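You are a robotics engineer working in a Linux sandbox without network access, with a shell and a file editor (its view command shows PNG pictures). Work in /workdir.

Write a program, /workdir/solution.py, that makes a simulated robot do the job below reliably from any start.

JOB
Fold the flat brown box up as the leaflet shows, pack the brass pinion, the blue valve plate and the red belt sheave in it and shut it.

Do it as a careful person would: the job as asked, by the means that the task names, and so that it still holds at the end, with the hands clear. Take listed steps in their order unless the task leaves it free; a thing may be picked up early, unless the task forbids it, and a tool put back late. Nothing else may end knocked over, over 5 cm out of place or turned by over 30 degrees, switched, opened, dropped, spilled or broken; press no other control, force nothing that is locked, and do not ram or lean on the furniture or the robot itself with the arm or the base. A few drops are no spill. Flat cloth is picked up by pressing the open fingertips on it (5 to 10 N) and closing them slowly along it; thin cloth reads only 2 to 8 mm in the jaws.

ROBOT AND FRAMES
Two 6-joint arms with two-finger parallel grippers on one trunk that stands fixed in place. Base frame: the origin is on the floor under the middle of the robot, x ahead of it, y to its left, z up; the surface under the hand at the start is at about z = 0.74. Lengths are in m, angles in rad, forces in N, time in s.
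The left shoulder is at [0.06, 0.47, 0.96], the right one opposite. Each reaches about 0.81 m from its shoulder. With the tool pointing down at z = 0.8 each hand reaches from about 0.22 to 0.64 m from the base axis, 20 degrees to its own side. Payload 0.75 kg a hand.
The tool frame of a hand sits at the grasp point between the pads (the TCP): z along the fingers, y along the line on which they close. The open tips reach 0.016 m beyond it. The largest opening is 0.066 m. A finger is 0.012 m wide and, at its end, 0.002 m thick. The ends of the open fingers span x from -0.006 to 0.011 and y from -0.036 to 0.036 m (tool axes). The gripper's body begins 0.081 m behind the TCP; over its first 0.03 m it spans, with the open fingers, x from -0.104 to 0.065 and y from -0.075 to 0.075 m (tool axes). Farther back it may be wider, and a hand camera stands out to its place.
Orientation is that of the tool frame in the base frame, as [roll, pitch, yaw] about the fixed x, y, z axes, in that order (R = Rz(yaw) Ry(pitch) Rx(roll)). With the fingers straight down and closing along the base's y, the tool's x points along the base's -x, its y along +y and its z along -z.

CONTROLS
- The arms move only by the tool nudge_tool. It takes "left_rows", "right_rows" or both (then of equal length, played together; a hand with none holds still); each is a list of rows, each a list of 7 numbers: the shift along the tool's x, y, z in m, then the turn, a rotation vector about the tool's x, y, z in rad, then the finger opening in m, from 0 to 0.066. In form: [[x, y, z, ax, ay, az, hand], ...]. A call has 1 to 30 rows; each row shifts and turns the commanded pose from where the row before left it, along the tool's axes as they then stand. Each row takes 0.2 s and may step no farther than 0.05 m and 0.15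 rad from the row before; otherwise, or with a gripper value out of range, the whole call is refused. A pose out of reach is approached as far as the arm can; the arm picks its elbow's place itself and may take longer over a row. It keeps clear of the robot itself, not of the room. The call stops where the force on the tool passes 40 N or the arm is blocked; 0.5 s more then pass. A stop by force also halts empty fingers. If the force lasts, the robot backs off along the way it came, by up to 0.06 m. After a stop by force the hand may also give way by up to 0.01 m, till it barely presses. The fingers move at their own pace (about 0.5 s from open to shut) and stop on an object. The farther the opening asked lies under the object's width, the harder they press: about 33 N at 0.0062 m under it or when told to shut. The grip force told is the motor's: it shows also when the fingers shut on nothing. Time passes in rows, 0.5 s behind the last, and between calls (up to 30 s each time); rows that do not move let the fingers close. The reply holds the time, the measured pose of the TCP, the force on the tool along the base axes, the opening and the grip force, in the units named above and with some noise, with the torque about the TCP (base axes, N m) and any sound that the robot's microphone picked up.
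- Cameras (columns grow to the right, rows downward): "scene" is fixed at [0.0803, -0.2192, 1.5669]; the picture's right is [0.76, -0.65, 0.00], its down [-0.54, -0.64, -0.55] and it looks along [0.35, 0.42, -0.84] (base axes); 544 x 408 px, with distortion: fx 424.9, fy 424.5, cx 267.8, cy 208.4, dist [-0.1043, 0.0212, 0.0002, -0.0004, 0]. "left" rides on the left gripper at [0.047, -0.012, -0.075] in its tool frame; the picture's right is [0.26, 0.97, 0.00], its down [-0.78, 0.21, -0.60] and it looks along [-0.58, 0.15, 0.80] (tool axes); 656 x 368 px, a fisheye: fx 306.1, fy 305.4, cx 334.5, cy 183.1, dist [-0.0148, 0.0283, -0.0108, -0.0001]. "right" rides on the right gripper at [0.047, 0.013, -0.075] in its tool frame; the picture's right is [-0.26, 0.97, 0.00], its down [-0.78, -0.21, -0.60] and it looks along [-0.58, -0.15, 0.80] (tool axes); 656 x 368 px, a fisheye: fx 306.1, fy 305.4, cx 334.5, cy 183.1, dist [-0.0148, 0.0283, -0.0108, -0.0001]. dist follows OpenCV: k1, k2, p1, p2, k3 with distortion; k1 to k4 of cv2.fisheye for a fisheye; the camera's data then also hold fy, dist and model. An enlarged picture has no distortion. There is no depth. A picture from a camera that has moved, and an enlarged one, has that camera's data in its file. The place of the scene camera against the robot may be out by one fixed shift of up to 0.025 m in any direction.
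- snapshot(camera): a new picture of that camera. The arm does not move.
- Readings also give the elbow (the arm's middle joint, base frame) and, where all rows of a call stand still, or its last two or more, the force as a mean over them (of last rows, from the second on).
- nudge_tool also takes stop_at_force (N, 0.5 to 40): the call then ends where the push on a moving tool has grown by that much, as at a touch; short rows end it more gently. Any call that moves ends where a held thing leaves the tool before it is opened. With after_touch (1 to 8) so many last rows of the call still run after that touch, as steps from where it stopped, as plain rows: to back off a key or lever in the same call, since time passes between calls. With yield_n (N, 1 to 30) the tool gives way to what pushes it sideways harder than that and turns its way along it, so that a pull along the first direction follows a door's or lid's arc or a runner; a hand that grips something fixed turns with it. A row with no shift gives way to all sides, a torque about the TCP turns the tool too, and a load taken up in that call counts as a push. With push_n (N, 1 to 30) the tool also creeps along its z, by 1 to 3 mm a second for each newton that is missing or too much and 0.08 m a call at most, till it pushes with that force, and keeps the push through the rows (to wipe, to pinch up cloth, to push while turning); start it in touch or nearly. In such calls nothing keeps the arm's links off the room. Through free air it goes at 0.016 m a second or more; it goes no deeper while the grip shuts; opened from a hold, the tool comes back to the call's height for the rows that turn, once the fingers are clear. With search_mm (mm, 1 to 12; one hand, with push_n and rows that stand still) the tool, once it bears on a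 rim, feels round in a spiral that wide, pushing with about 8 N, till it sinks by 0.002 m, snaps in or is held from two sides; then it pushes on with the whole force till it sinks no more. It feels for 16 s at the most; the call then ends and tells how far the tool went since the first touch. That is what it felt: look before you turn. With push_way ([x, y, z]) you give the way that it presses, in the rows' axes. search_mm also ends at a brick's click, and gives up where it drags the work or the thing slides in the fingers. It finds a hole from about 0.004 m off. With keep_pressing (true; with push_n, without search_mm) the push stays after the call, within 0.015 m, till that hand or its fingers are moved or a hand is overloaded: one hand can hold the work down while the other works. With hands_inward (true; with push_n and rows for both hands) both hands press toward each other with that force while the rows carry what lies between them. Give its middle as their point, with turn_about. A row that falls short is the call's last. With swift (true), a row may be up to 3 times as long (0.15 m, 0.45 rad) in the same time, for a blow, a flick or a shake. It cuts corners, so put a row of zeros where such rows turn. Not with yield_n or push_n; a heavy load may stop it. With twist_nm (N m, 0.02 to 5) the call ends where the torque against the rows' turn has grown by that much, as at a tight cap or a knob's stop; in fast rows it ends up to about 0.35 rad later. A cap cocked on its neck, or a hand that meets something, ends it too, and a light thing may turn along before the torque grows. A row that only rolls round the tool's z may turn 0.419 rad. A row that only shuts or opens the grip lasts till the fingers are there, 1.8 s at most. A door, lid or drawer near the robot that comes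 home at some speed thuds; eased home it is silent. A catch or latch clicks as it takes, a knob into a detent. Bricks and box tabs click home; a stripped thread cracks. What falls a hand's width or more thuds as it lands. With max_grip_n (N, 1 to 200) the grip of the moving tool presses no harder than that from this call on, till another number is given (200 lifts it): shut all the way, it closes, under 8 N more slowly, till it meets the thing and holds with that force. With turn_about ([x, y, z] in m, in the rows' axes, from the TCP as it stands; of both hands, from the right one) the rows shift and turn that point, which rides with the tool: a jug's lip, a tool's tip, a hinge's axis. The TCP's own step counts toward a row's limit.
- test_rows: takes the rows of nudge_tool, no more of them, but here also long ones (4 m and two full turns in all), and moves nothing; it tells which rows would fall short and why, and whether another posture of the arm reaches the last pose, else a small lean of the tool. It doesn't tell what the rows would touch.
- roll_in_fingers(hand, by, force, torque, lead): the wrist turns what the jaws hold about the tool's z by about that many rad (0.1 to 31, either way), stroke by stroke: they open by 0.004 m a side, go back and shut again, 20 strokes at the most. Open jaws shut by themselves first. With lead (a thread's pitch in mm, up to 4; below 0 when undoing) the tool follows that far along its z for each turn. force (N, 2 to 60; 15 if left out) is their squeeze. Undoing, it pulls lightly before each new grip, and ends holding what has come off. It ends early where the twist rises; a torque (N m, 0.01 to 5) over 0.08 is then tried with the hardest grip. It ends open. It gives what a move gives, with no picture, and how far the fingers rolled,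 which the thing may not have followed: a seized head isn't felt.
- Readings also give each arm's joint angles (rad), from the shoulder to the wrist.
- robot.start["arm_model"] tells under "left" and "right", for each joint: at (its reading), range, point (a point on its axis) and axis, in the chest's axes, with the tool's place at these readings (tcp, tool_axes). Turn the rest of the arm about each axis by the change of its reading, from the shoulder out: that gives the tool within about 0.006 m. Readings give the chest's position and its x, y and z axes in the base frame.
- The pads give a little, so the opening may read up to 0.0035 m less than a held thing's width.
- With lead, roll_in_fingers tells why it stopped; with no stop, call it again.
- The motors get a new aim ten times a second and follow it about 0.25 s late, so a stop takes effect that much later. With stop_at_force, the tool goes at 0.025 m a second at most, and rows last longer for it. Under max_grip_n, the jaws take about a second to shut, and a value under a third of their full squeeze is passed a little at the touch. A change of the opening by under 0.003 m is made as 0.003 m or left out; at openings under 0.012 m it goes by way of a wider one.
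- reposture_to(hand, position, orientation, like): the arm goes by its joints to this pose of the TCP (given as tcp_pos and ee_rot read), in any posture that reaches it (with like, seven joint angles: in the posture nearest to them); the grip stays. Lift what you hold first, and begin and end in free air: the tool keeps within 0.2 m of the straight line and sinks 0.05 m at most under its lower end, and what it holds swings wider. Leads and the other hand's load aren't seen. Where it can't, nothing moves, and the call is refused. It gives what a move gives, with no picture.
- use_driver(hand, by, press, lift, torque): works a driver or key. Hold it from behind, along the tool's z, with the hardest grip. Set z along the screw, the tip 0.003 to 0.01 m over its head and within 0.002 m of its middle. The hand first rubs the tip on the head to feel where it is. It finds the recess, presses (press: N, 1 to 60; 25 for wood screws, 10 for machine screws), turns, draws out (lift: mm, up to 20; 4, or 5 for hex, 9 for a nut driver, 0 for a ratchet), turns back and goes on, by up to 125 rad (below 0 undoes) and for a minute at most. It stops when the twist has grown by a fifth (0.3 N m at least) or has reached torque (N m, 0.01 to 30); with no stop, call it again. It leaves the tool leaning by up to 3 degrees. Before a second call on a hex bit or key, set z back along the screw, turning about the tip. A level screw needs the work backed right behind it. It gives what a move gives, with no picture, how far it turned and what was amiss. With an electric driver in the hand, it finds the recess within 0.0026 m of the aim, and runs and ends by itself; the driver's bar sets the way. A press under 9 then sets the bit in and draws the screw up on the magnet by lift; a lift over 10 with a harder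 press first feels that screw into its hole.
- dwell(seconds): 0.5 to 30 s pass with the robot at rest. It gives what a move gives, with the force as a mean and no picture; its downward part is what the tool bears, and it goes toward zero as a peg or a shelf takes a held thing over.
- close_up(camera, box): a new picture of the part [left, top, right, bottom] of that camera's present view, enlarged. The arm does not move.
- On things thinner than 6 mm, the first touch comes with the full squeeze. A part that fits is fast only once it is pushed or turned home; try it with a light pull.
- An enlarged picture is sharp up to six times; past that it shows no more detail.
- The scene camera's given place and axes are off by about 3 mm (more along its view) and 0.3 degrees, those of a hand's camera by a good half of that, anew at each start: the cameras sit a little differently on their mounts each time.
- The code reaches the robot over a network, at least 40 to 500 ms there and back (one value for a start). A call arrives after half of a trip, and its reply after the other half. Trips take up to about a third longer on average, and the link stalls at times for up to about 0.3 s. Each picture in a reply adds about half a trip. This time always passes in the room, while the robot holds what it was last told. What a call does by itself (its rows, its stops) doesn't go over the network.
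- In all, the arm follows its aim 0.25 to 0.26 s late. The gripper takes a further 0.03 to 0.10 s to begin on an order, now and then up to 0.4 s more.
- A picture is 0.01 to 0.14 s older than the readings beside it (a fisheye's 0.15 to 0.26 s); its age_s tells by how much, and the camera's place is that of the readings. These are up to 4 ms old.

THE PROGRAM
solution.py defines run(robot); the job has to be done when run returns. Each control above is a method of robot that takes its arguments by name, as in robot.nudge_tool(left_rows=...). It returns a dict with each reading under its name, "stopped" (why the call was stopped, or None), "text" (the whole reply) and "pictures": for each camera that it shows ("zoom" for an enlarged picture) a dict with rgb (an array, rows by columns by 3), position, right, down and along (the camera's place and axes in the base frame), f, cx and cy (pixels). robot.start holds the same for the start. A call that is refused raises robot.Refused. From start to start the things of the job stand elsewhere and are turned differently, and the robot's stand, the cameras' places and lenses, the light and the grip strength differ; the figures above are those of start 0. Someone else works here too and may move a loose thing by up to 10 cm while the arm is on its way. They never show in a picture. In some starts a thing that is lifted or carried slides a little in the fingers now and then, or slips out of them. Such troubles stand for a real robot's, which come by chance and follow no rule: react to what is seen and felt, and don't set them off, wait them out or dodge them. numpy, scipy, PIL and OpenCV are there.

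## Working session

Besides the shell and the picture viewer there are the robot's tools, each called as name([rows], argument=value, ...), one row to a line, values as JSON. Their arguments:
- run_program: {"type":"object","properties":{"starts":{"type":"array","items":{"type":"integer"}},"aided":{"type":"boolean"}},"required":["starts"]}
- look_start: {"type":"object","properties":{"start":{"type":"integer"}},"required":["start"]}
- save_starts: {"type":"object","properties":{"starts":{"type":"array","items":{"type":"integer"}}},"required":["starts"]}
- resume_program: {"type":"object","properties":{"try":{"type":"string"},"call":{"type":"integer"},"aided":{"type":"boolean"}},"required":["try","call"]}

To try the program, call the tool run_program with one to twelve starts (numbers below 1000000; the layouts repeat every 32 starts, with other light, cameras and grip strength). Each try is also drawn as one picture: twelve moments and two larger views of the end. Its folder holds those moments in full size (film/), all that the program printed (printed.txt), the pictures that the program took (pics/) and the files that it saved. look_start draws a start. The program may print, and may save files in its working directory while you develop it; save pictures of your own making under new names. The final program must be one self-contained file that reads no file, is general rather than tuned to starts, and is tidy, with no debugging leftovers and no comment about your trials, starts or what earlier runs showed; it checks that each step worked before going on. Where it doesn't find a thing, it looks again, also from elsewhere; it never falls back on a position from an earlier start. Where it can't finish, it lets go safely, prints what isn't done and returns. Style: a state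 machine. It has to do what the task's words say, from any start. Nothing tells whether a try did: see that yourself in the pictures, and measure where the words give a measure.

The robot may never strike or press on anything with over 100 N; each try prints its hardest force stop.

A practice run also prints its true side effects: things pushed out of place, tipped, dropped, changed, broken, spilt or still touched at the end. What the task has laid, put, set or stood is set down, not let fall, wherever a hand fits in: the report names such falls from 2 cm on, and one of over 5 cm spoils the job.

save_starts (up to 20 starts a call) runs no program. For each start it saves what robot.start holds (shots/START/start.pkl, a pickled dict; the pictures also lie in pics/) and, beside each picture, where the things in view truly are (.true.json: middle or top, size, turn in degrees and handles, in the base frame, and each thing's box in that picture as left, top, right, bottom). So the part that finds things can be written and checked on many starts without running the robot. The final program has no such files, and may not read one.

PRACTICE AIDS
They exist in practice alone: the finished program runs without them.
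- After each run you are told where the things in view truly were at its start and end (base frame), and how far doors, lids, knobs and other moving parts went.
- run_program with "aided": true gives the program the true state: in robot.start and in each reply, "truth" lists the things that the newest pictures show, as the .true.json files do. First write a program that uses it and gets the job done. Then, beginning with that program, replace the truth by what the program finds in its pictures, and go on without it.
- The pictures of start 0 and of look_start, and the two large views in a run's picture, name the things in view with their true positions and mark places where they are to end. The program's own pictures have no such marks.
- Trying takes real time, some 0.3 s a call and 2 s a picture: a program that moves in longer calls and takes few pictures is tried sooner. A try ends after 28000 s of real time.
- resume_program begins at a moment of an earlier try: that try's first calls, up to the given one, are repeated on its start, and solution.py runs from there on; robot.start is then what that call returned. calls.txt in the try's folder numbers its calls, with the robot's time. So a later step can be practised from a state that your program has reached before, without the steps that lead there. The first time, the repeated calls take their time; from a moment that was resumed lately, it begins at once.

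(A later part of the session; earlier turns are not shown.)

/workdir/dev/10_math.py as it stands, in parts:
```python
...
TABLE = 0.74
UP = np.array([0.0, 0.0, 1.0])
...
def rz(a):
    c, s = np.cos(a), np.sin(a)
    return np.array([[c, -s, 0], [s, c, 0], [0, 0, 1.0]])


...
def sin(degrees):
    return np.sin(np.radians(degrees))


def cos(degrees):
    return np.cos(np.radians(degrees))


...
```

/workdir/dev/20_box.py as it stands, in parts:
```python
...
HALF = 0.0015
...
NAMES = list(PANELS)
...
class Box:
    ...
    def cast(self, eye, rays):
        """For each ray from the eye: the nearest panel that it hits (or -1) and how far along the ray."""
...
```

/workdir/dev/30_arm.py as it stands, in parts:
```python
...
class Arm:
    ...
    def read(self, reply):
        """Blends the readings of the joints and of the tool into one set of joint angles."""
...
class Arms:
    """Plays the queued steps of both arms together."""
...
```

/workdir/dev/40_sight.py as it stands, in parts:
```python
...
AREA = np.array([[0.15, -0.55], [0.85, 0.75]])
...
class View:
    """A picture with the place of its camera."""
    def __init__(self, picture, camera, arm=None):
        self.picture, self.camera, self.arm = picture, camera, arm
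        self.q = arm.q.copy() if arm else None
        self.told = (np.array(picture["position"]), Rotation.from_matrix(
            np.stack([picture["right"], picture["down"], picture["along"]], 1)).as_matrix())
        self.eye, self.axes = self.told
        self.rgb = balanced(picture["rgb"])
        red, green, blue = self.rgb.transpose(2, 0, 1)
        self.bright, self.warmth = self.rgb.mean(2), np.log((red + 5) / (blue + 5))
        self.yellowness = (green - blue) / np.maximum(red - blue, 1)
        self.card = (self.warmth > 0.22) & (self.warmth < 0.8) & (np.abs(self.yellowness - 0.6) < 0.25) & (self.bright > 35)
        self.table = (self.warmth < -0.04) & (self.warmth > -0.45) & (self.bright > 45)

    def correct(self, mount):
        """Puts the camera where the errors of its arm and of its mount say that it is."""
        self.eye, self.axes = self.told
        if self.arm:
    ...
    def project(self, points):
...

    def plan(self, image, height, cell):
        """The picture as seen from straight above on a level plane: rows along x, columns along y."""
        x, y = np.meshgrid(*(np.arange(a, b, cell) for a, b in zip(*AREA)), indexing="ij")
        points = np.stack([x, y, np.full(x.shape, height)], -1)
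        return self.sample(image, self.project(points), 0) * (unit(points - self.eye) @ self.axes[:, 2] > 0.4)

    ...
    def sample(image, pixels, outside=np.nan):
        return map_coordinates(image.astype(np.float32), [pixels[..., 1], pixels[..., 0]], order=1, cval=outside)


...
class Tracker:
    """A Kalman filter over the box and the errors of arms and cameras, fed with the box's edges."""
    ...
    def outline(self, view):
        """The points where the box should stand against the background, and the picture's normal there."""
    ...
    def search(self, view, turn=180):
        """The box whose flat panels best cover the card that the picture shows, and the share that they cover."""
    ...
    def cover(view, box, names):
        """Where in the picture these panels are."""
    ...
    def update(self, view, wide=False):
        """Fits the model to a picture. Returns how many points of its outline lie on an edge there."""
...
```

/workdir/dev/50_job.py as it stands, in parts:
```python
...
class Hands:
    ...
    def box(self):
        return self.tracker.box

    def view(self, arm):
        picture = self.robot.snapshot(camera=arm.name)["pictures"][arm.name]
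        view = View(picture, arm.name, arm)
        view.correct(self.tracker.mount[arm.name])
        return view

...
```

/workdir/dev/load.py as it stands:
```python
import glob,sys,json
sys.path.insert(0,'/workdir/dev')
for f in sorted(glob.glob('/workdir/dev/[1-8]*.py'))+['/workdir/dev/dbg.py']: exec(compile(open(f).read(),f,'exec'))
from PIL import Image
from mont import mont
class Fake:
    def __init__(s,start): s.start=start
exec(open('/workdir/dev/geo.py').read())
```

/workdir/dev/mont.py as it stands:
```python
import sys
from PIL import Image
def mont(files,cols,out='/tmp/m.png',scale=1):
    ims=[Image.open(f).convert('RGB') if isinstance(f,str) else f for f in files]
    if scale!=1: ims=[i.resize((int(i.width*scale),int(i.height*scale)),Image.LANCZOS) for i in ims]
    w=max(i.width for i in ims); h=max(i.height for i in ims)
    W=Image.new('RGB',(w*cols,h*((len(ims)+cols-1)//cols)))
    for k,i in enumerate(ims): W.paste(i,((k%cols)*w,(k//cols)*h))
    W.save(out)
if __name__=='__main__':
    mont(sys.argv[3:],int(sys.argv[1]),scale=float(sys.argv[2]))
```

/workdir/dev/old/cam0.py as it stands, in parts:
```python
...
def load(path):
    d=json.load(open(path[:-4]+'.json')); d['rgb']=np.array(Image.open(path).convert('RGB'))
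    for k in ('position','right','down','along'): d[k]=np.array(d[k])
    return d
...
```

```bash
cd /workdir; ls runs/054_start8 runs/054_start8/film runs/054_start8/pics | head -80; cat runs/054_start8/printed.txt | tail -40; cat shots/8/pics/000_scene.true.json | head -150
```

```text
runs/054_start8:
calls.txt
d_135.jpg
film
film.png
pics
printed.txt
solution.py
state_135_in.pkl
state_142_home.pkl
z_142_home.png

runs/054_start8/film:
00_245s.png
01_245s.png
02_258s.png
03_258s.png
04_258s.png
05_258s.png
06_275s.png
07_275s.png
08_275s.png
09_275s.png
10_282s.png
11_282s.png

runs/054_start8/pics:
172_zoom.json
172_zoom.png
173_left.json
173_left.png
174_right.json
174_right.png
182_zoom.json
182_zoom.png
   TEXT 128 ["left joints allow a turn about the tool's z of: [4.538, -1.396]", "right joints allow a turn about the tool's z of: [2.094, -3.84]", 'stopped in row 3 (right hand): the held thing left the tool; the commanded pose is now the measured one'] ["left joints allow a turn about the tool's z of", "right joints allow a turn about the tool's z of"]
   HALT stopped in row 3 (right hand): the held  [('left', [-3.0, 3.0, 4.0], 0.0), ('right', [1.0, 1.0, -1.0], 23.2)] ['left', 'right']
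x t=261 fS=92 nS=92 fFE=90 nFE=90 fBE=84 nBE=86 FW=88 WT=80 IW=79 @=[0.384, 0.05]2 | r [  0.3 -67.9  11.8] e[ 0.3 -1.9  2.7] F[ -8 -12   5] g23.2/2 
x t=263 nS=89 FW=90 WT=71 IW=110 | r [  0.3 -74.2  11.5] e[ 0.3 -1.3  2.4] F[ 8 10 -2] g8.8/23 
x t=265 WT=79 IW=102 | l [ 1.4 32.9  4.5] e[0.2 0.8 0.1] F[ 5 -2 23] g0.0/17 | r [  0.7 -75.2  10.9] e[ 0.7 -2.2  1. ] F[-5 -8 21] g8.8/21 
   TEXT 132 ['heard: click, click'] ["left joints allow a turn about the tool's z of", "right joints allow a turn about the tool's z of", 'heard']
x t=268 IW=100 | r [ -2.7 -73.3  81.8] e[-2.7 -0.3  1.7] F[ 0  0 -4] g29.7/0 heard: click, click
look 135 [424, 74, 74] t=268 d[1 2] dy0.2 @[0.384, 0.05]2 fS=92/91 fFE=90/84 nFE=90/81 FW=90/89 WT=79/79 IW=100/100
## call 135 in t=268 [0.384, 0.05, 0.741] y2.0 t0 fS=92 nS=89 fFE=90 nFE=90 fBE=84 nBE=86 FW=90 WT=79 IW=100
x t=275  | r [  0.4 -70.8  49.1] e[0.4 0.2 0.6] F[ 1  3 12] g0.0/18 
x t=276  | r [  0.4 -70.8  49. ] e[0.4 0.2 0.6] F[ 5  5 17] g0.0/18 
x t=277  | l [ 1.5 33.6  4.8] e[0.  0.6 0.3] F[ 5 -3 21] g0.0/17 | r [  0.3 -70.9  48.9] e[0.3 0.1 0.5] F[ 4  5 22] g0.0/17 
x t=279  | l [ 1.6 33.5  4.7] e[0.2 0.6 0.3] F[ 5 -3 21] g0.0/17 | r [  0.4 -70.9  48.9] e[0.4 0.1 0.5] F[ 0  2 26] g0.0/17 
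x t=280  | l [ 1.6 33.5  4.7] e[0.2 0.6 0.3] F[ 6 -3 21] g0.0/18 | r [  0.4 -70.9  48.9] e[0.4 0.1 0.5] F[ 1  2 29] g0.0/17 
x t=282  | r [  1.5 -72.8  78.7] e[ 1.5 -1.8 -1.3] F[-1 -1 -4] g0.0/17 
## call 142 home t=282 [0.384, 0.05, 0.741] y2.0 t0 fS=92 nS=89 fFE=90 nFE=90 fBE=84 nBE=86 FW=90 WT=79 IW=100
{"time_s": 0.0, "things": [{"name": "flat brown box", "centre": [0.468, 0.15, 0.741], "size": [0.183, 0.153, 0.003], "yaw": 29.0, "tilt": 0, "foot_top_z": [0.74, 0.743], "box": [226, 209, 309, 264]}, {"name": "brass pinion", "centre": [0.416, -0.27, 0.749], "size": [0.047, 0.047, 0.018], "yaw": 176.0, "tilt": 0, "foot_top_z": [0.74, 0.758], "box": [325, 141, 341, 153]}, {"name": "flat brown box inside", "top": [0.467, 0.151, 0.743], "size": [0.156, 0.116], "yaw": 29.0}, {"name": "blue valve plate", "centre": [0.653, -0.144, 0.749], "size": [0.066, 0.04, 0.018], "yaw": 161.0, "tilt": 0, "foot_top_z": [0.74, 0.758], "box": [235, 142, 258, 159]}, {"name": "red belt sheave", "centre": [0.4, -0.167, 0.749], "size": [0.05, 0.05, 0.018], "yaw": -12.0, "tilt": 0, "foot_top_z": [0.74, 0.758], "box": [319, 158, 337, 173]}, {"name": "flat brown box left front ear", "centre": [0.418, 0.005, 0.741], "handles": [[0.437, -0.01, 0.741]], "moves": "turns", "axis": [-0.87, -0.49, 0.0], "pivot": [0.404, 0.03, 0.741], "now": -0.0, "shut_open": [90.0, 0.0], "box": [295, 194, 313, 210]}, {"name": "flat brown box left side", "centre": [0.368, 0.094, 0.741], "moves": "turns", "axis": [-0.49, 0.87, 0.0], "pivot": [0.388, 0.105, 0.741], "now": 0.0, "shut_open": [90.0, 0.0], "box": [297, 208, 327, 255]}, {"name": "flat brown box left back ear", "centre": [0.32, 0.18, 0.741], "handles": [[0.319, 0.201, 0.741]], "moves": "turns", "axis": [0.87, 0.49, 0.0], "pivot": [0.332, 0.157, 0.741], "now": 0.0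, "shut_open": [90.0, 0.0], "box": [309, 252, 329, 272]}, {"name": "flat brown box back wall", "centre": [0.419, 0.236, 0.741], "moves": "turns", "axis": [0.87, 0.49, 0.0], "pivot": [0.43, 0.216, 0.741], "now": -0.0, "shut_open": [90.0, 0.0], "box": [229, 256, 312, 280]}, {"name": "flat brown box inner wall", "centre": [0.542, 0.018, 0.741], "handles": [[0.549, 0.006, 0.741]], "moves": "turns", "axis": [-0.87, -0.49, 0.0], "pivot": [0.531, 0.038, 0.741], "now": 0.0, "shut_open": [90.0, 0.0], "box": [226, 186, 292, 201]}, {"name": "flat brown box left lid wing", "centre": [0.281, 0.27, 0.741], "handles": [[0.266, 0.273, 0.741]], "moves": "turns", "axis": [-0.49, 0.87, 0.0], "pivot": [0.297, 0.276, 0.741], "now": 0.0, "shut_open": [90.0, 0.0], "box": [310, 273, 340, 327]}, {"name": "flat brown box wall top", "centre": [0.529, 0.041, 0.741], "moves": "turns", "axis": [-0.87, -0.49, 0.0], "pivot": [0.527, 0.044, 0.741], "now": -0.0, "shut_open": [90.0, 0.0], "box": [226, 196, 293, 203]}, {"name": "flat brown box front wall", "centre": [0.517, 0.063, 0.741], "moves": "turns", "axis": [-0.87, -0.49, 0.0], "pivot": [0.505, 0.083, 0.741], "now": -0.0, "shut_open": [90.0, 0.0], "box": [225, 198, 296, 216]}, {"name": "flat brown box lid", "centre": [0.373, 0.318, 0.741], "moves": "turns", "axis": [0.87, 0.49, 0.0], "pivot": [0.408, 0.256, 0.741], "now": 0.0, "shut_open": [90.0, 0.0], "box": [231, 271, 325, 340]}, {"name": "flat brown box right side", "centre": [0.567, 0.206, 0.741], "moves": "turns", "axis": [0.49, -0.87, 0.0], "pivot": [0.548, 0.195, 0.741], "now": 0.0, "shut_open": [90.0, 0.0], "box": [208, 216, 229, 264]}, {"name": "flat brown box right back ear", "centre": [0.519, 0.292, 0.741], "handles": [[0.506, 0.306, 0.741]], "moves": "turns", "axis": [0.87, 0.49, 0.0], "pivot":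 [0.532, 0.27, 0.741], "now": 0.0, "shut_open": [90.0, 0.0], "box": [209, 262, 228, 282]}]}
```

```bash
cd /workdir; cat > /tmp/a.py <<'E'
exec(open('/workdir/dev/load.py').read())
import json
ims=[]
for s in range(16):
    row=[]
    for cam in ('scene','right','left'):
        T=json.load(open(f'shots/{s}/pics/000_{cam}.true.json'))['things']; im=cv2.imread(f'shots/{s}/pics/000_{cam}.png')
        T={t['name']:t for t in T}
        for n in ('brass pinion','blue valve plate','red belt sheave'):
            if n in T and cam!='left':
                b=T[n]['box']; c=((b[0]+b[2])/2,(b[1]+b[3])/2); r=max(14,max(b[2]-b[0],b[3]-b[1])*0.8)
                crop=cv2.getRectSubPix(im,(int(2*r),int(2*r)),c); row.append(cv2.resize(crop,(110,110),interpolation=cv2.INTER_CUBIC))
            elif cam!='left': row.append(np.zeros((110,110,3),np.uint8))
    ims.append(np.hstack(row))
cv2.imwrite('/tmp/m.png',np.hstack([np.vstack(ims[:8]),np.vstack(ims[8:])]))
E
python3 /tmp/a.py
```

```text
Traceback (most recent call last):
  File "/tmp/a.py", line 11, in <module>
    b=T[n]['box']; c=((b[0]+b[2])/2,(b[1]+b[3])/2); r=max(14,max(b[2]-b[0],b[3]-b[1])*0.8)
      ~~~~^^^^^^^
KeyError: 'box'
```

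View /tmp/m.png

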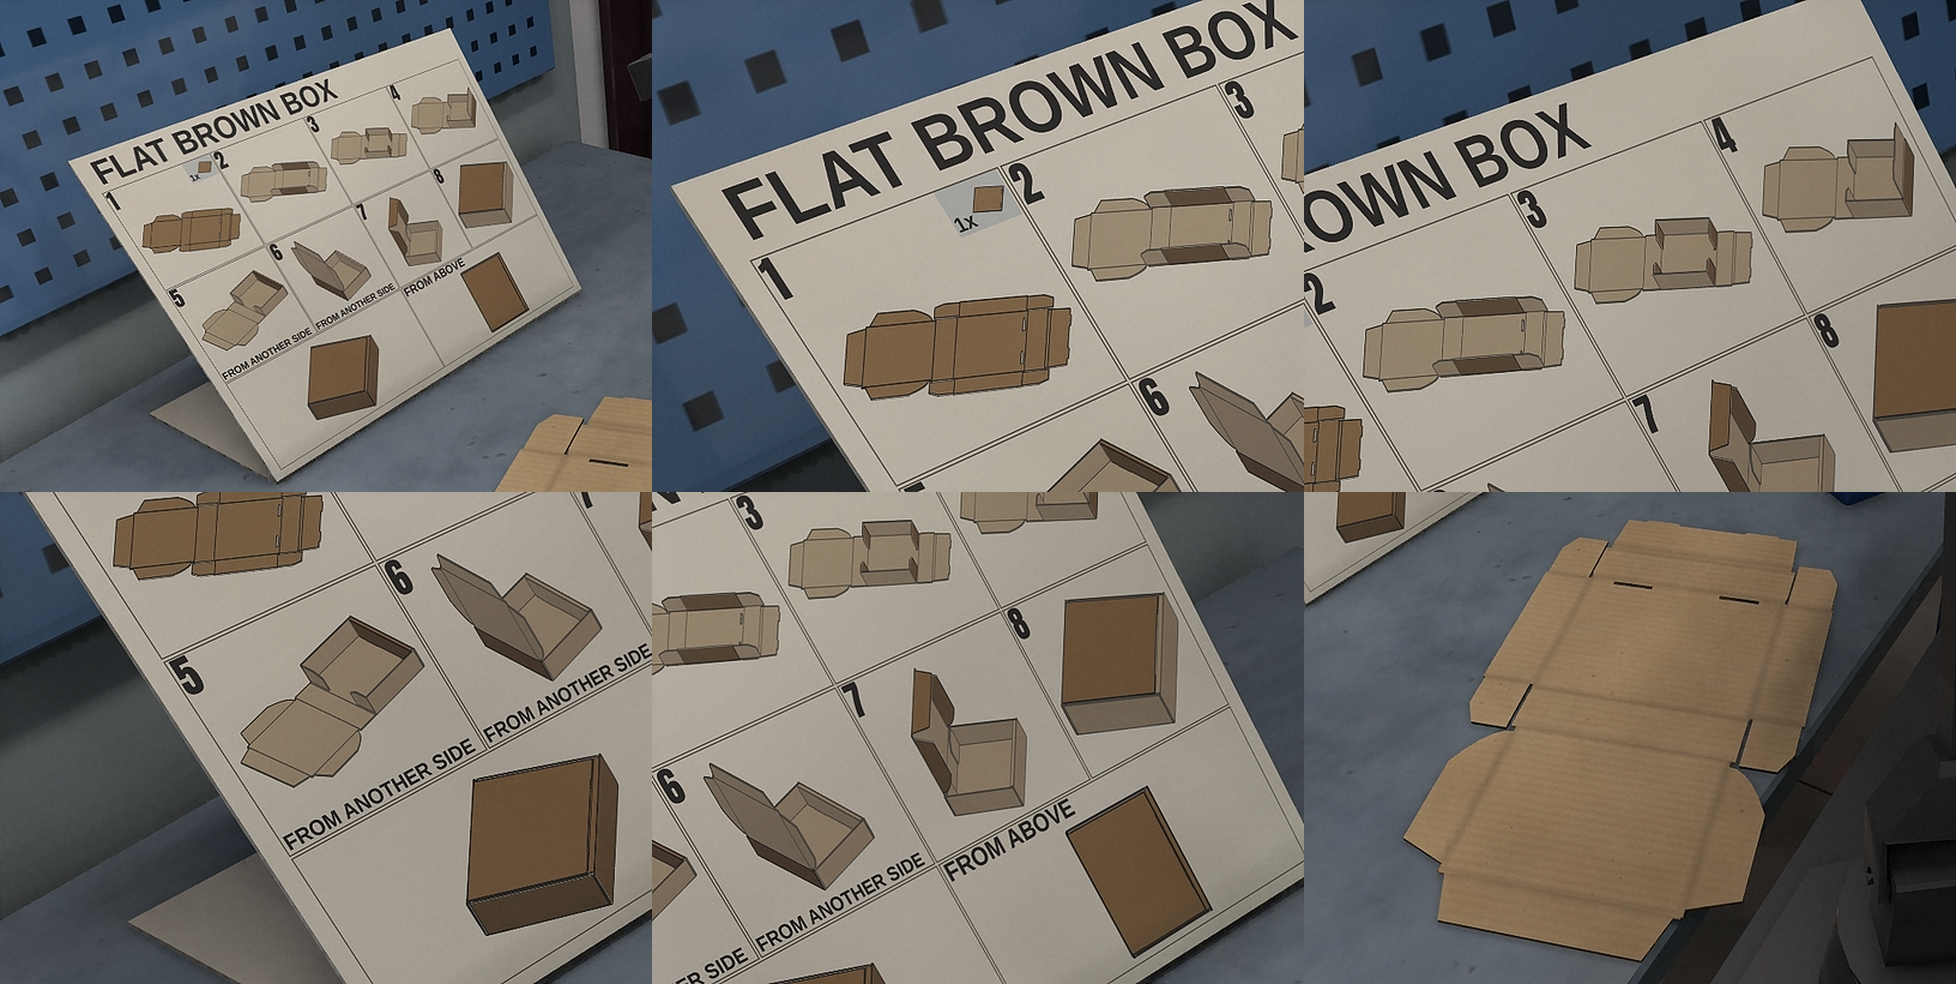

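View /workdir/runs/054_start8/z_142_home.png

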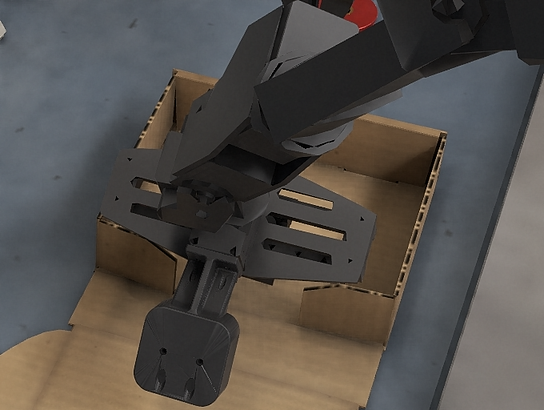

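```bash
cd /workdir; sed -i "s/if n in T and cam!='left'/if n in T and 'box' in T[n] and cam!='left'/" /tmp/a.py; python3 /tmp/a.py
```

```text
(no output)
```

View /tmp/m.png

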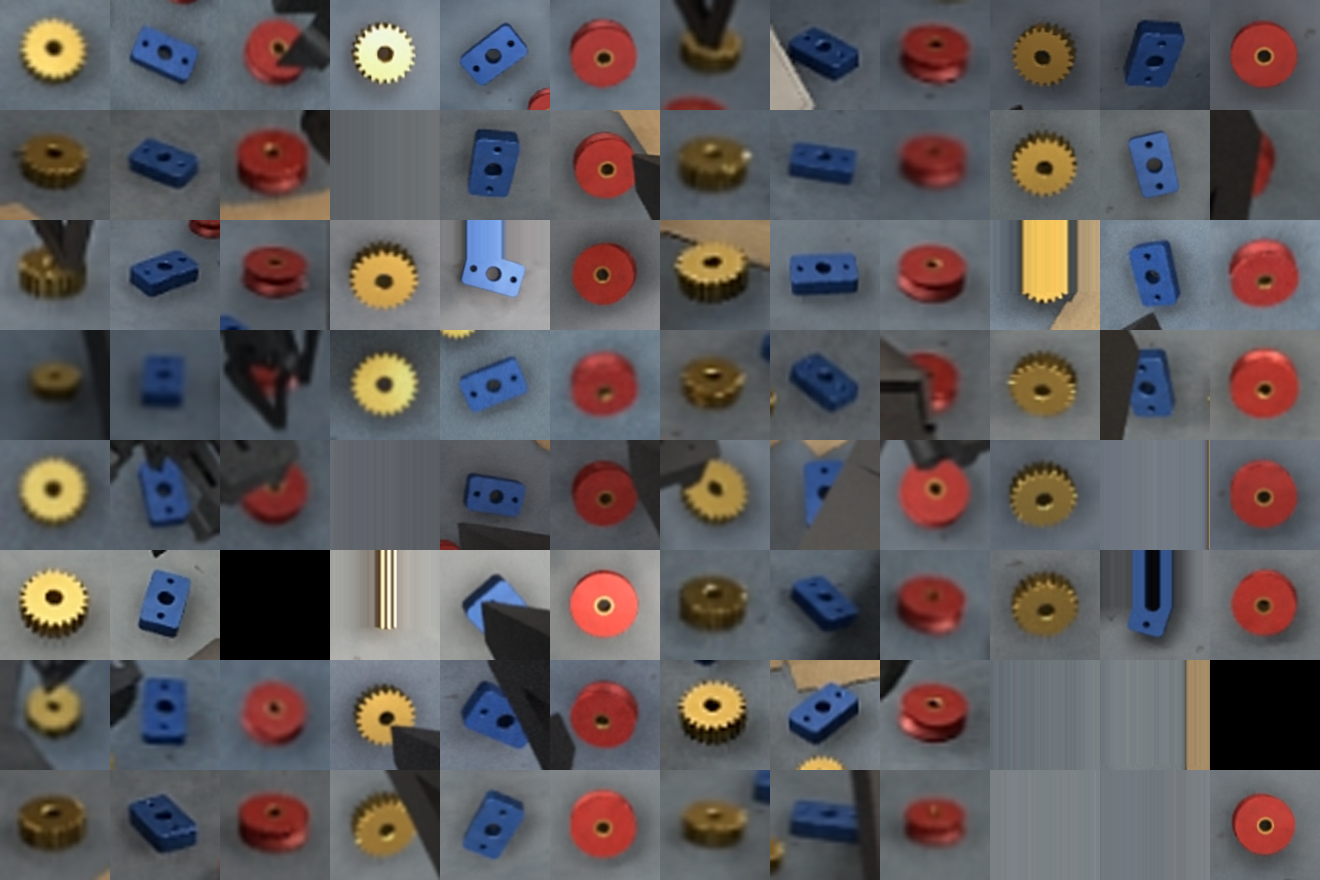

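```bash
cd /workdir; cat > /tmp/a.py <<'E'
exec(open('/workdir/dev/load.py').read())
import json
N=('brass pinion','blue valve plate','red belt sheave')
for s in range(16):
    S=pickle.load(open(f'shots/{s}/start.pkl','rb')); out=f'{s:2d} '
    T0={}
    for cam in ('scene','right','left'): T0.update({t['name']:t for t in json.load(open(f'shots/{s}/pics/000_{cam}.true.json'))['things']})
    out+=' '.join(f"{T0[n]['centre'][:2]}{np.array(T0[n]['size'])*1000}" if 0 else f"{T0[n]['centre'][:2]}{int(T0[n]['size'][0]*1000)}" for n in N)
    for cam in ('scene','right'):
        v=View(S['pictures'][cam],cam); out+=' | '
        for n,c in zip(N+('flat brown box',),'PBRc'):
            t=T0[n]; a=np.linspace(0,6.28,40); P=np.array(t['centre'])+np.c_[np.cos(a)*0.014,np.sin(a)*0.014,np.full(40,0.009)]
            px=v.project(P); rgb=np.stack([v.sample(v.rgb[...,k],px) for k in range(3)],1); rgb=rgb[np.isfinite(rgb[:,0])]
            rgb=rgb[np.ptp(rgb,axis=1)>0.2*rgb.mean(1)]
            if len(rgb)>5:
                r,g,b=np.median(rgb,0); w=np.log((r+5)/(b+5))
                out+=f"{c} {w:.2f}"+(f"/{(g-b)/(r-b):.2f} " if c!='B' else ' ')
    print(out)
E
python3 /tmp/a.py
```

```text
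 0 [0.35, -0.041]47 [0.382, -0.143]66 [0.464, -0.098]50 | P 0.74/0.71 B -0.78 R 0.84/0.06 c 0.44/0.59  | P 0.27/0.82 B -0.89 R 1.13/0.06 c 0.47/0.58 
 1 [0.319, -0.123]47 [0.579, -0.146]66 [0.48, -0.099]50 | P 0.97/0.71 B -1.10 R 1.09/0.07 c 0.46/0.60  | B -1.11 R 1.12/0.05 c 0.42/0.61 
 2 [0.513, -0.178]47 [0.365, -0.1]66 [0.365, -0.229]50 | P 0.87/0.62 B -0.92 R 1.07/0.09 c 0.42/0.58  | P 0.77/0.72 B -0.73 R 1.22/0.07 c 0.39/0.62 
 3 [0.262, -0.136]47 [0.344, -0.115]66 [0.568, -0.132]50 | P 0.48/0.56 B -0.86 R 0.91/0.04 c 0.46/0.59  | P 0.86/0.72 B -0.86 R 1.14/0.07 
 4 [0.326, -0.302]47 [0.509, -0.22]66 [0.584, -0.29]50 | P 0.63/0.73 B -0.72 R 0.86/0.10 c 0.46/0.61  | B -0.79 R 1.09/0.06 
 5 [0.339, -0.046]47 [0.48, -0.083]66 [0.397, -0.179]50 | P 0.53/0.84 B -0.96 R 0.14/0.64 c 0.44/0.60  | R 0.87/0.07 c 0.45/0.60 
 6 [0.418, 0.002]47 [0.515, 0.026]66 [0.465, -0.183]50 | P 0.80/0.69 B -0.67 R 0.93/0.06 c 0.43/0.60  | P 0.83/0.69 B -1.01 R 1.05/0.03 c 0.43/0.59 
 7 [0.541, -0.043]47 [0.525, -0.208]66 [0.427, -0.156]50 | P 0.61/0.76 B -0.67 R 1.02/0.04 c 0.45/0.61  | P 0.86/0.69 B -1.09 R 1.14/0.06 c 0.43/0.60 
 8 [0.416, -0.27]47 [0.653, -0.144]66 [0.4, -0.167]50 | P 0.78/0.65 B -1.08 R 1.12/0.09 c 0.46/0.59  | P 0.87/0.68 B -0.62 R 1.11/0.06 c 0.45/0.61 
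 9 [0.44, -0.144]47 [0.35, -0.117]66 [0.468, -0.302]50 | P 0.84/0.67 B -1.09 R 1.12/0.06 c 0.48/0.59  | P 0.91/0.69 B -0.86 R 0.58/0.07 c 0.45/0.60 
10 [0.284, -0.095]47 [0.391, -0.317]66 [0.551, -0.123]50 | P 0.78/0.61 B -0.74 R 0.92/0.01 c 0.45/0.58  | P 0.69/0.64 B -0.88 R 1.15/0.03 c 0.43/0.58 
11 [0.511, -0.174]47 [0.48, -0.252]66 [0.47, -0.067]50 | P 0.96/0.68 B -1.12 R 1.04/0.09 c 0.46/0.60  | P 0.84/0.72 B -1.00 R 1.16/0.08 c 0.44/0.60 
12 [0.524, -0.181]47 [0.301, -0.077]66 [0.434, -0.18]50 | P 0.87/0.71 B -0.93 R 1.11/0.06 c 0.44/0.59  | P -0.15/0.61 R 1.21/0.05 
13 [0.529, -0.104]47 [0.278, -0.16]66 [0.378, -0.175]50 | P 0.79/0.67 B -1.01 R 1.10/0.07 c 0.43/0.60  | P 0.75/0.74 B -0.83 R 1.16/0.06 c 0.43/0.60 
14 [0.292, -0.276]47 [0.323, -0.189]66 [0.602, -0.138]50 | P 0.68/0.63 B -0.70 R 0.92/0.07 c 0.44/0.58  | c 0.46/0.58 
15 [0.322, -0.188]47 [0.276, -0.271]66 [0.426, -0.275]50 | B -0.35 R 0.50/0.00 c 0.45/0.60  | R 1.14/0.05 c 0.45/0.60 
```

```bash
cd /workdir; python3 - <<'E'
import re
s=open('dev/40_sight.py').read()
s=s.replace("""        self.table = (self.warmth < -0.04) & (self.warmth > -0.45) & (self.bright > 45)
""","""        self.table = (self.warmth < -0.04) & (self.warmth > -0.45) & (self.bright > 45)
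        self.paint = {"red": (self.warmth > 0.45) & (np.abs(self.yellowness) < 0.3),
                      "blue": (self.warmth < -0.55) & (self.bright > 15),
                      "brass": (self.warmth > 0.2) & (self.yellowness > np.interp(self.warmth, (0.5, 0.7), (0.72, 0.52)))}
""")
s=s.replace('''    def plan(self, image, height, cell):
        """The picture as seen from straight above on a level plane: rows along x, columns along y."""
        x, y = np.meshgrid(*(np.arange(a, b, cell) for a, b in zip(*AREA)), indexing="ij")''','''    def plan(self, image, height, cell, area=AREA):
        """The picture as seen from straight above on a level plane: rows along x, columns along y."""
        x, y = np.meshgrid(*(np.arange(a, b, cell) for a, b in zip(*area)), indexing="ij")''')
open('dev/40_sight.py','w').write(s)
E
cat > dev/45_parts.py <<'E'


# The parts: outlines in m, the width that the fingers take and the place in the box in mm

THICK = 0.018
CIRCLE = np.array([(cos(a), sin(a)) for a in range(0, 360, 15)])


class Part:
    def __init__(self, name, paint, outline, spot):
        self.name, self.paint, self.outline, self.spot = name, paint, np.array(outline), spot
        self.width, self.radius = np.ptp(self.outline[:, 1]), np.linalg.norm(self.outline, axis=1).max()
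        self.round = len(outline) > 4
        self.place, self.yaw = None, 0.0

    def silhouette(self, eye, middle, yaw, cell, size):
        """The part as the eye sees it, drawn round its middle on the level of its top."""
        top = self.outline @ rz(yaw)[:2, :2].T
        foot = top + (eye[:2] - middle[:2] - top) * THICK / (eye[2] - middle[2] + THICK)
        image = np.zeros((2 * size + 1, 2 * size + 1), np.uint8)
        corners = np.int32((np.vstack([top, foot])[:, ::-1] / cell + size) * 16)
        return cv2.fillConvexPoly(image, cv2.convexHull(corners), 1, shift=4)

    def fit(self, view, evidence, middle):
        """The share of the part that shows near a guess, and the place of its top's middle and its yaw there."""
        cell, size, reach = 0.001, 65, 30
        corner = middle[:2] - (size + reach) * cell
        plan = view.plan(evidence, middle[2], cell, (corner, corner + (2 * (size + reach) + 0.5) * cell))
        inside, around = np.maximum(plan, -0.7).astype(np.float32), np.maximum(plan, 0).astype(np.float32)
        best = (-np.inf,)
        for yaw in np.radians([0] if self.round else np.arange(0, 180, 3)):
            shape = self.silhouette(view.eye, middle, yaw, cell, size)
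            rim = cv2.dilate(shape, np.ones((17, 17))) - shape
            score = (cv2.matchTemplate(inside, shape.astype(np.float32), cv2.TM_CCORR)
                     - cv2.matchTemplate(around, rim.astype(np.float32), cv2.TM_CCORR)) / shape.sum()
            if score.max() > best[0]:
                peak = np.argwhere(score > score.max() - 0.01).mean(0)
                best = score.max(), middle + np.r_[(peak - reach) * cell, 0], yaw
        return best

    def find(self, view, box):
        """The best match of the part in a picture: its share, its place and its yaw."""
        paint, on_box = view.paint[self.paint], Tracker.cover(view, box, NAMES)
        evidence = np.where(paint, 1.0, -1.0 * (view.table | view.card))
        if self.paint == "brass":
            evidence[view.card & ~paint & (cv2.dilate(np.uint8(on_box), np.ones((7, 7))) == 0)] = 0.6
        cell = 0.004
        plan = view.plan(np.maximum(evidence, 0), TABLE + THICK, cell).astype(np.float32)
        blobs = cv2.blur(plan, (11, 11)) - 1.5 * cv2.blur(plan, (31, 31))
        peaks = np.argwhere((blobs == cv2.dilate(blobs, np.ones((13, 13)))) & (blobs > 0.1))
        peaks = sorted(peaks, key=lambda peak: -blobs[tuple(peak)])[:3]
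        guesses = [np.r_[AREA[0] + cell * peak, TABLE + THICK] for peak in peaks]
        for guess in guesses:
            guess[2] += 2 * HALF * (box.cast(guess, -UP[None])[0][0] >= 0)
        return max((self.fit(view, evidence, guess) for guess in guesses), key=lambda fit: fit[0], default=(0, None, 0))


def parts():
    return [Part("brass pinion", "brass", 0.0235 * CIRCLE, (-32, -28)),
            Part("blue valve plate", "blue", np.array([(33, 20), (-33, 20), (-33, -20), (33, -20)]) / 1000, (35, 0)),
            Part("red belt sheave", "red", 0.025 * CIRCLE, (-32, 30))]
E
cat > /tmp/a.py <<'E'
exec(open('/workdir/dev/load.py').read())
import json,time
t0=time.time()
for s in range(16):
    S=pickle.load(open(f'shots/{s}/start.pkl','rb')); out=f'{s:2d} '
    T0={}
    for cam in ('scene','right','left'): T0.update({t['name']:t for t in json.load(open(f'shots/{s}/pics/000_{cam}.true.json'))['things']})
    for cam in ('scene','right'):
        v=View(S['pictures'][cam],cam); out+=' | '
        tr=Tracker(Arms(Fake(S))); 
        if cam=='scene': box=tr.search(v)[0]
        for p in parts():
            sh,pl,yaw=p.find(v,box); t=T0[p.name]
            out+=f"{sh:.2f} "+(f"{np.round((pl[:2]-t['centre'][:2])*1000).astype(int)}" if pl is not None else '-')+('' if p.round else f"{(np.degrees(yaw)-t['yaw']+90)%180-90:.0f}")+'  '
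    print(out)
print(time.time()-t0)
E
python3 /tmp/a.py
```

```text
 0  | 0.91 [17 12]  0.87 [19  9]1  0.72 [18 11]   | 0.83 [ 7 -9]  0.83 [  8 -10]1  0.90 [ 8 -9]  
 1  | 0.84 [-15 -10]  0.79 [-10 -10]0  0.91 [-13  -8]   | 0.23 [382 374]  0.73 [-28  14]6  0.85 [-23   9]  
 2  | 0.71 [ 3 -5]  0.81 [-1 -6]7  0.86 [ 0 -7]   | 0.91 [12 -1]  0.64 [ 7 -5]1  0.87 [12 -3]  
 3  | 0.79 [ 14 -25]  0.81 [ 16 -25]1  0.49 [ 23 -18]   | 0.92 [ 8 -2]  0.82 [ 9 -5]1  0.90 [ 12 -11]  
 4  | 0.90 [  7 -11]  0.83 [  9 -11]-2  0.62 [ 10 -13]   | 0.37 [479 300]  0.87 [-7 18]-2  0.86 [-11  16]  
 5  | 0.92 [18 16]  0.87 [22 16]2  0.00 -   | 0.40 [372 167]  0.18 [-6 -6]2  0.81 [-7 -5]  
 6  | 0.89 [ 3 33]  0.85 [ 2 33]-2  0.90 [ 3 30]   | 0.83 [-7 -7]  0.60 [-10 -17]-8  0.84 [-28  -8]  
 7  | 0.89 [  8 -30]  0.85 [  7 -35]-8  0.90 [  5 -33]   | 0.86 [-1 -2]  0.88 [ 8 -2]4  0.89 [ 6 -6]  
 8  | 0.70 [ -5 -15]  0.83 [  1 -12]-5  0.90 [ -5 -12]   | 0.89 [-5 -9]  0.82 [ -6 -19]4  0.86 [-2 -9]  
 9  | 0.84 [ -1 -25]  0.88 [ -4 -24]3  0.89 [  1 -31]   | 0.90 [ 4 -5]  0.79 [ 4 -4]3  0.16 [ 4 -4]  
10  | 0.87 [-8 36]  0.87 [-6 31]-3  0.89 [-4 35]   | 0.35 [502 490]  0.83 [-19   8]-6  0.89 [-4 -3]  
11  | 0.85 [  5 -11]  0.81 [  5 -12]-4  0.46 [  2 -11]   | 0.92 [ -4 -23]  0.71 [-11 -21]-4  0.89 [  5 -17]  
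12  | 0.86 [ 2 -6]  0.35 [-6 -2]1  0.85 [-1 -5]   | 0.84 [-27  20]  0.00 --74  0.89 [-24  16]  
13  | 0.82 [-3 -4]  0.88 [-8 -6]-2  0.88 [-5 -7]   | 0.87 [-4 -7]  0.42 [ -1 -10]-2  0.89 [-1 -9]  
14  | 0.89 [-7 17]  0.79 [-7 18]7  0.90 [-1 19]   | 0.21 [473 330]  0.00 --29  0.00 -  
15  | 0.83 [  5 -63]  0.77 [  2 -66]3  0.87 [  8 -67]   | 0.45 [388 174]  0.00 --6  0.86 [-7 -3]  
14.278742551803589
```

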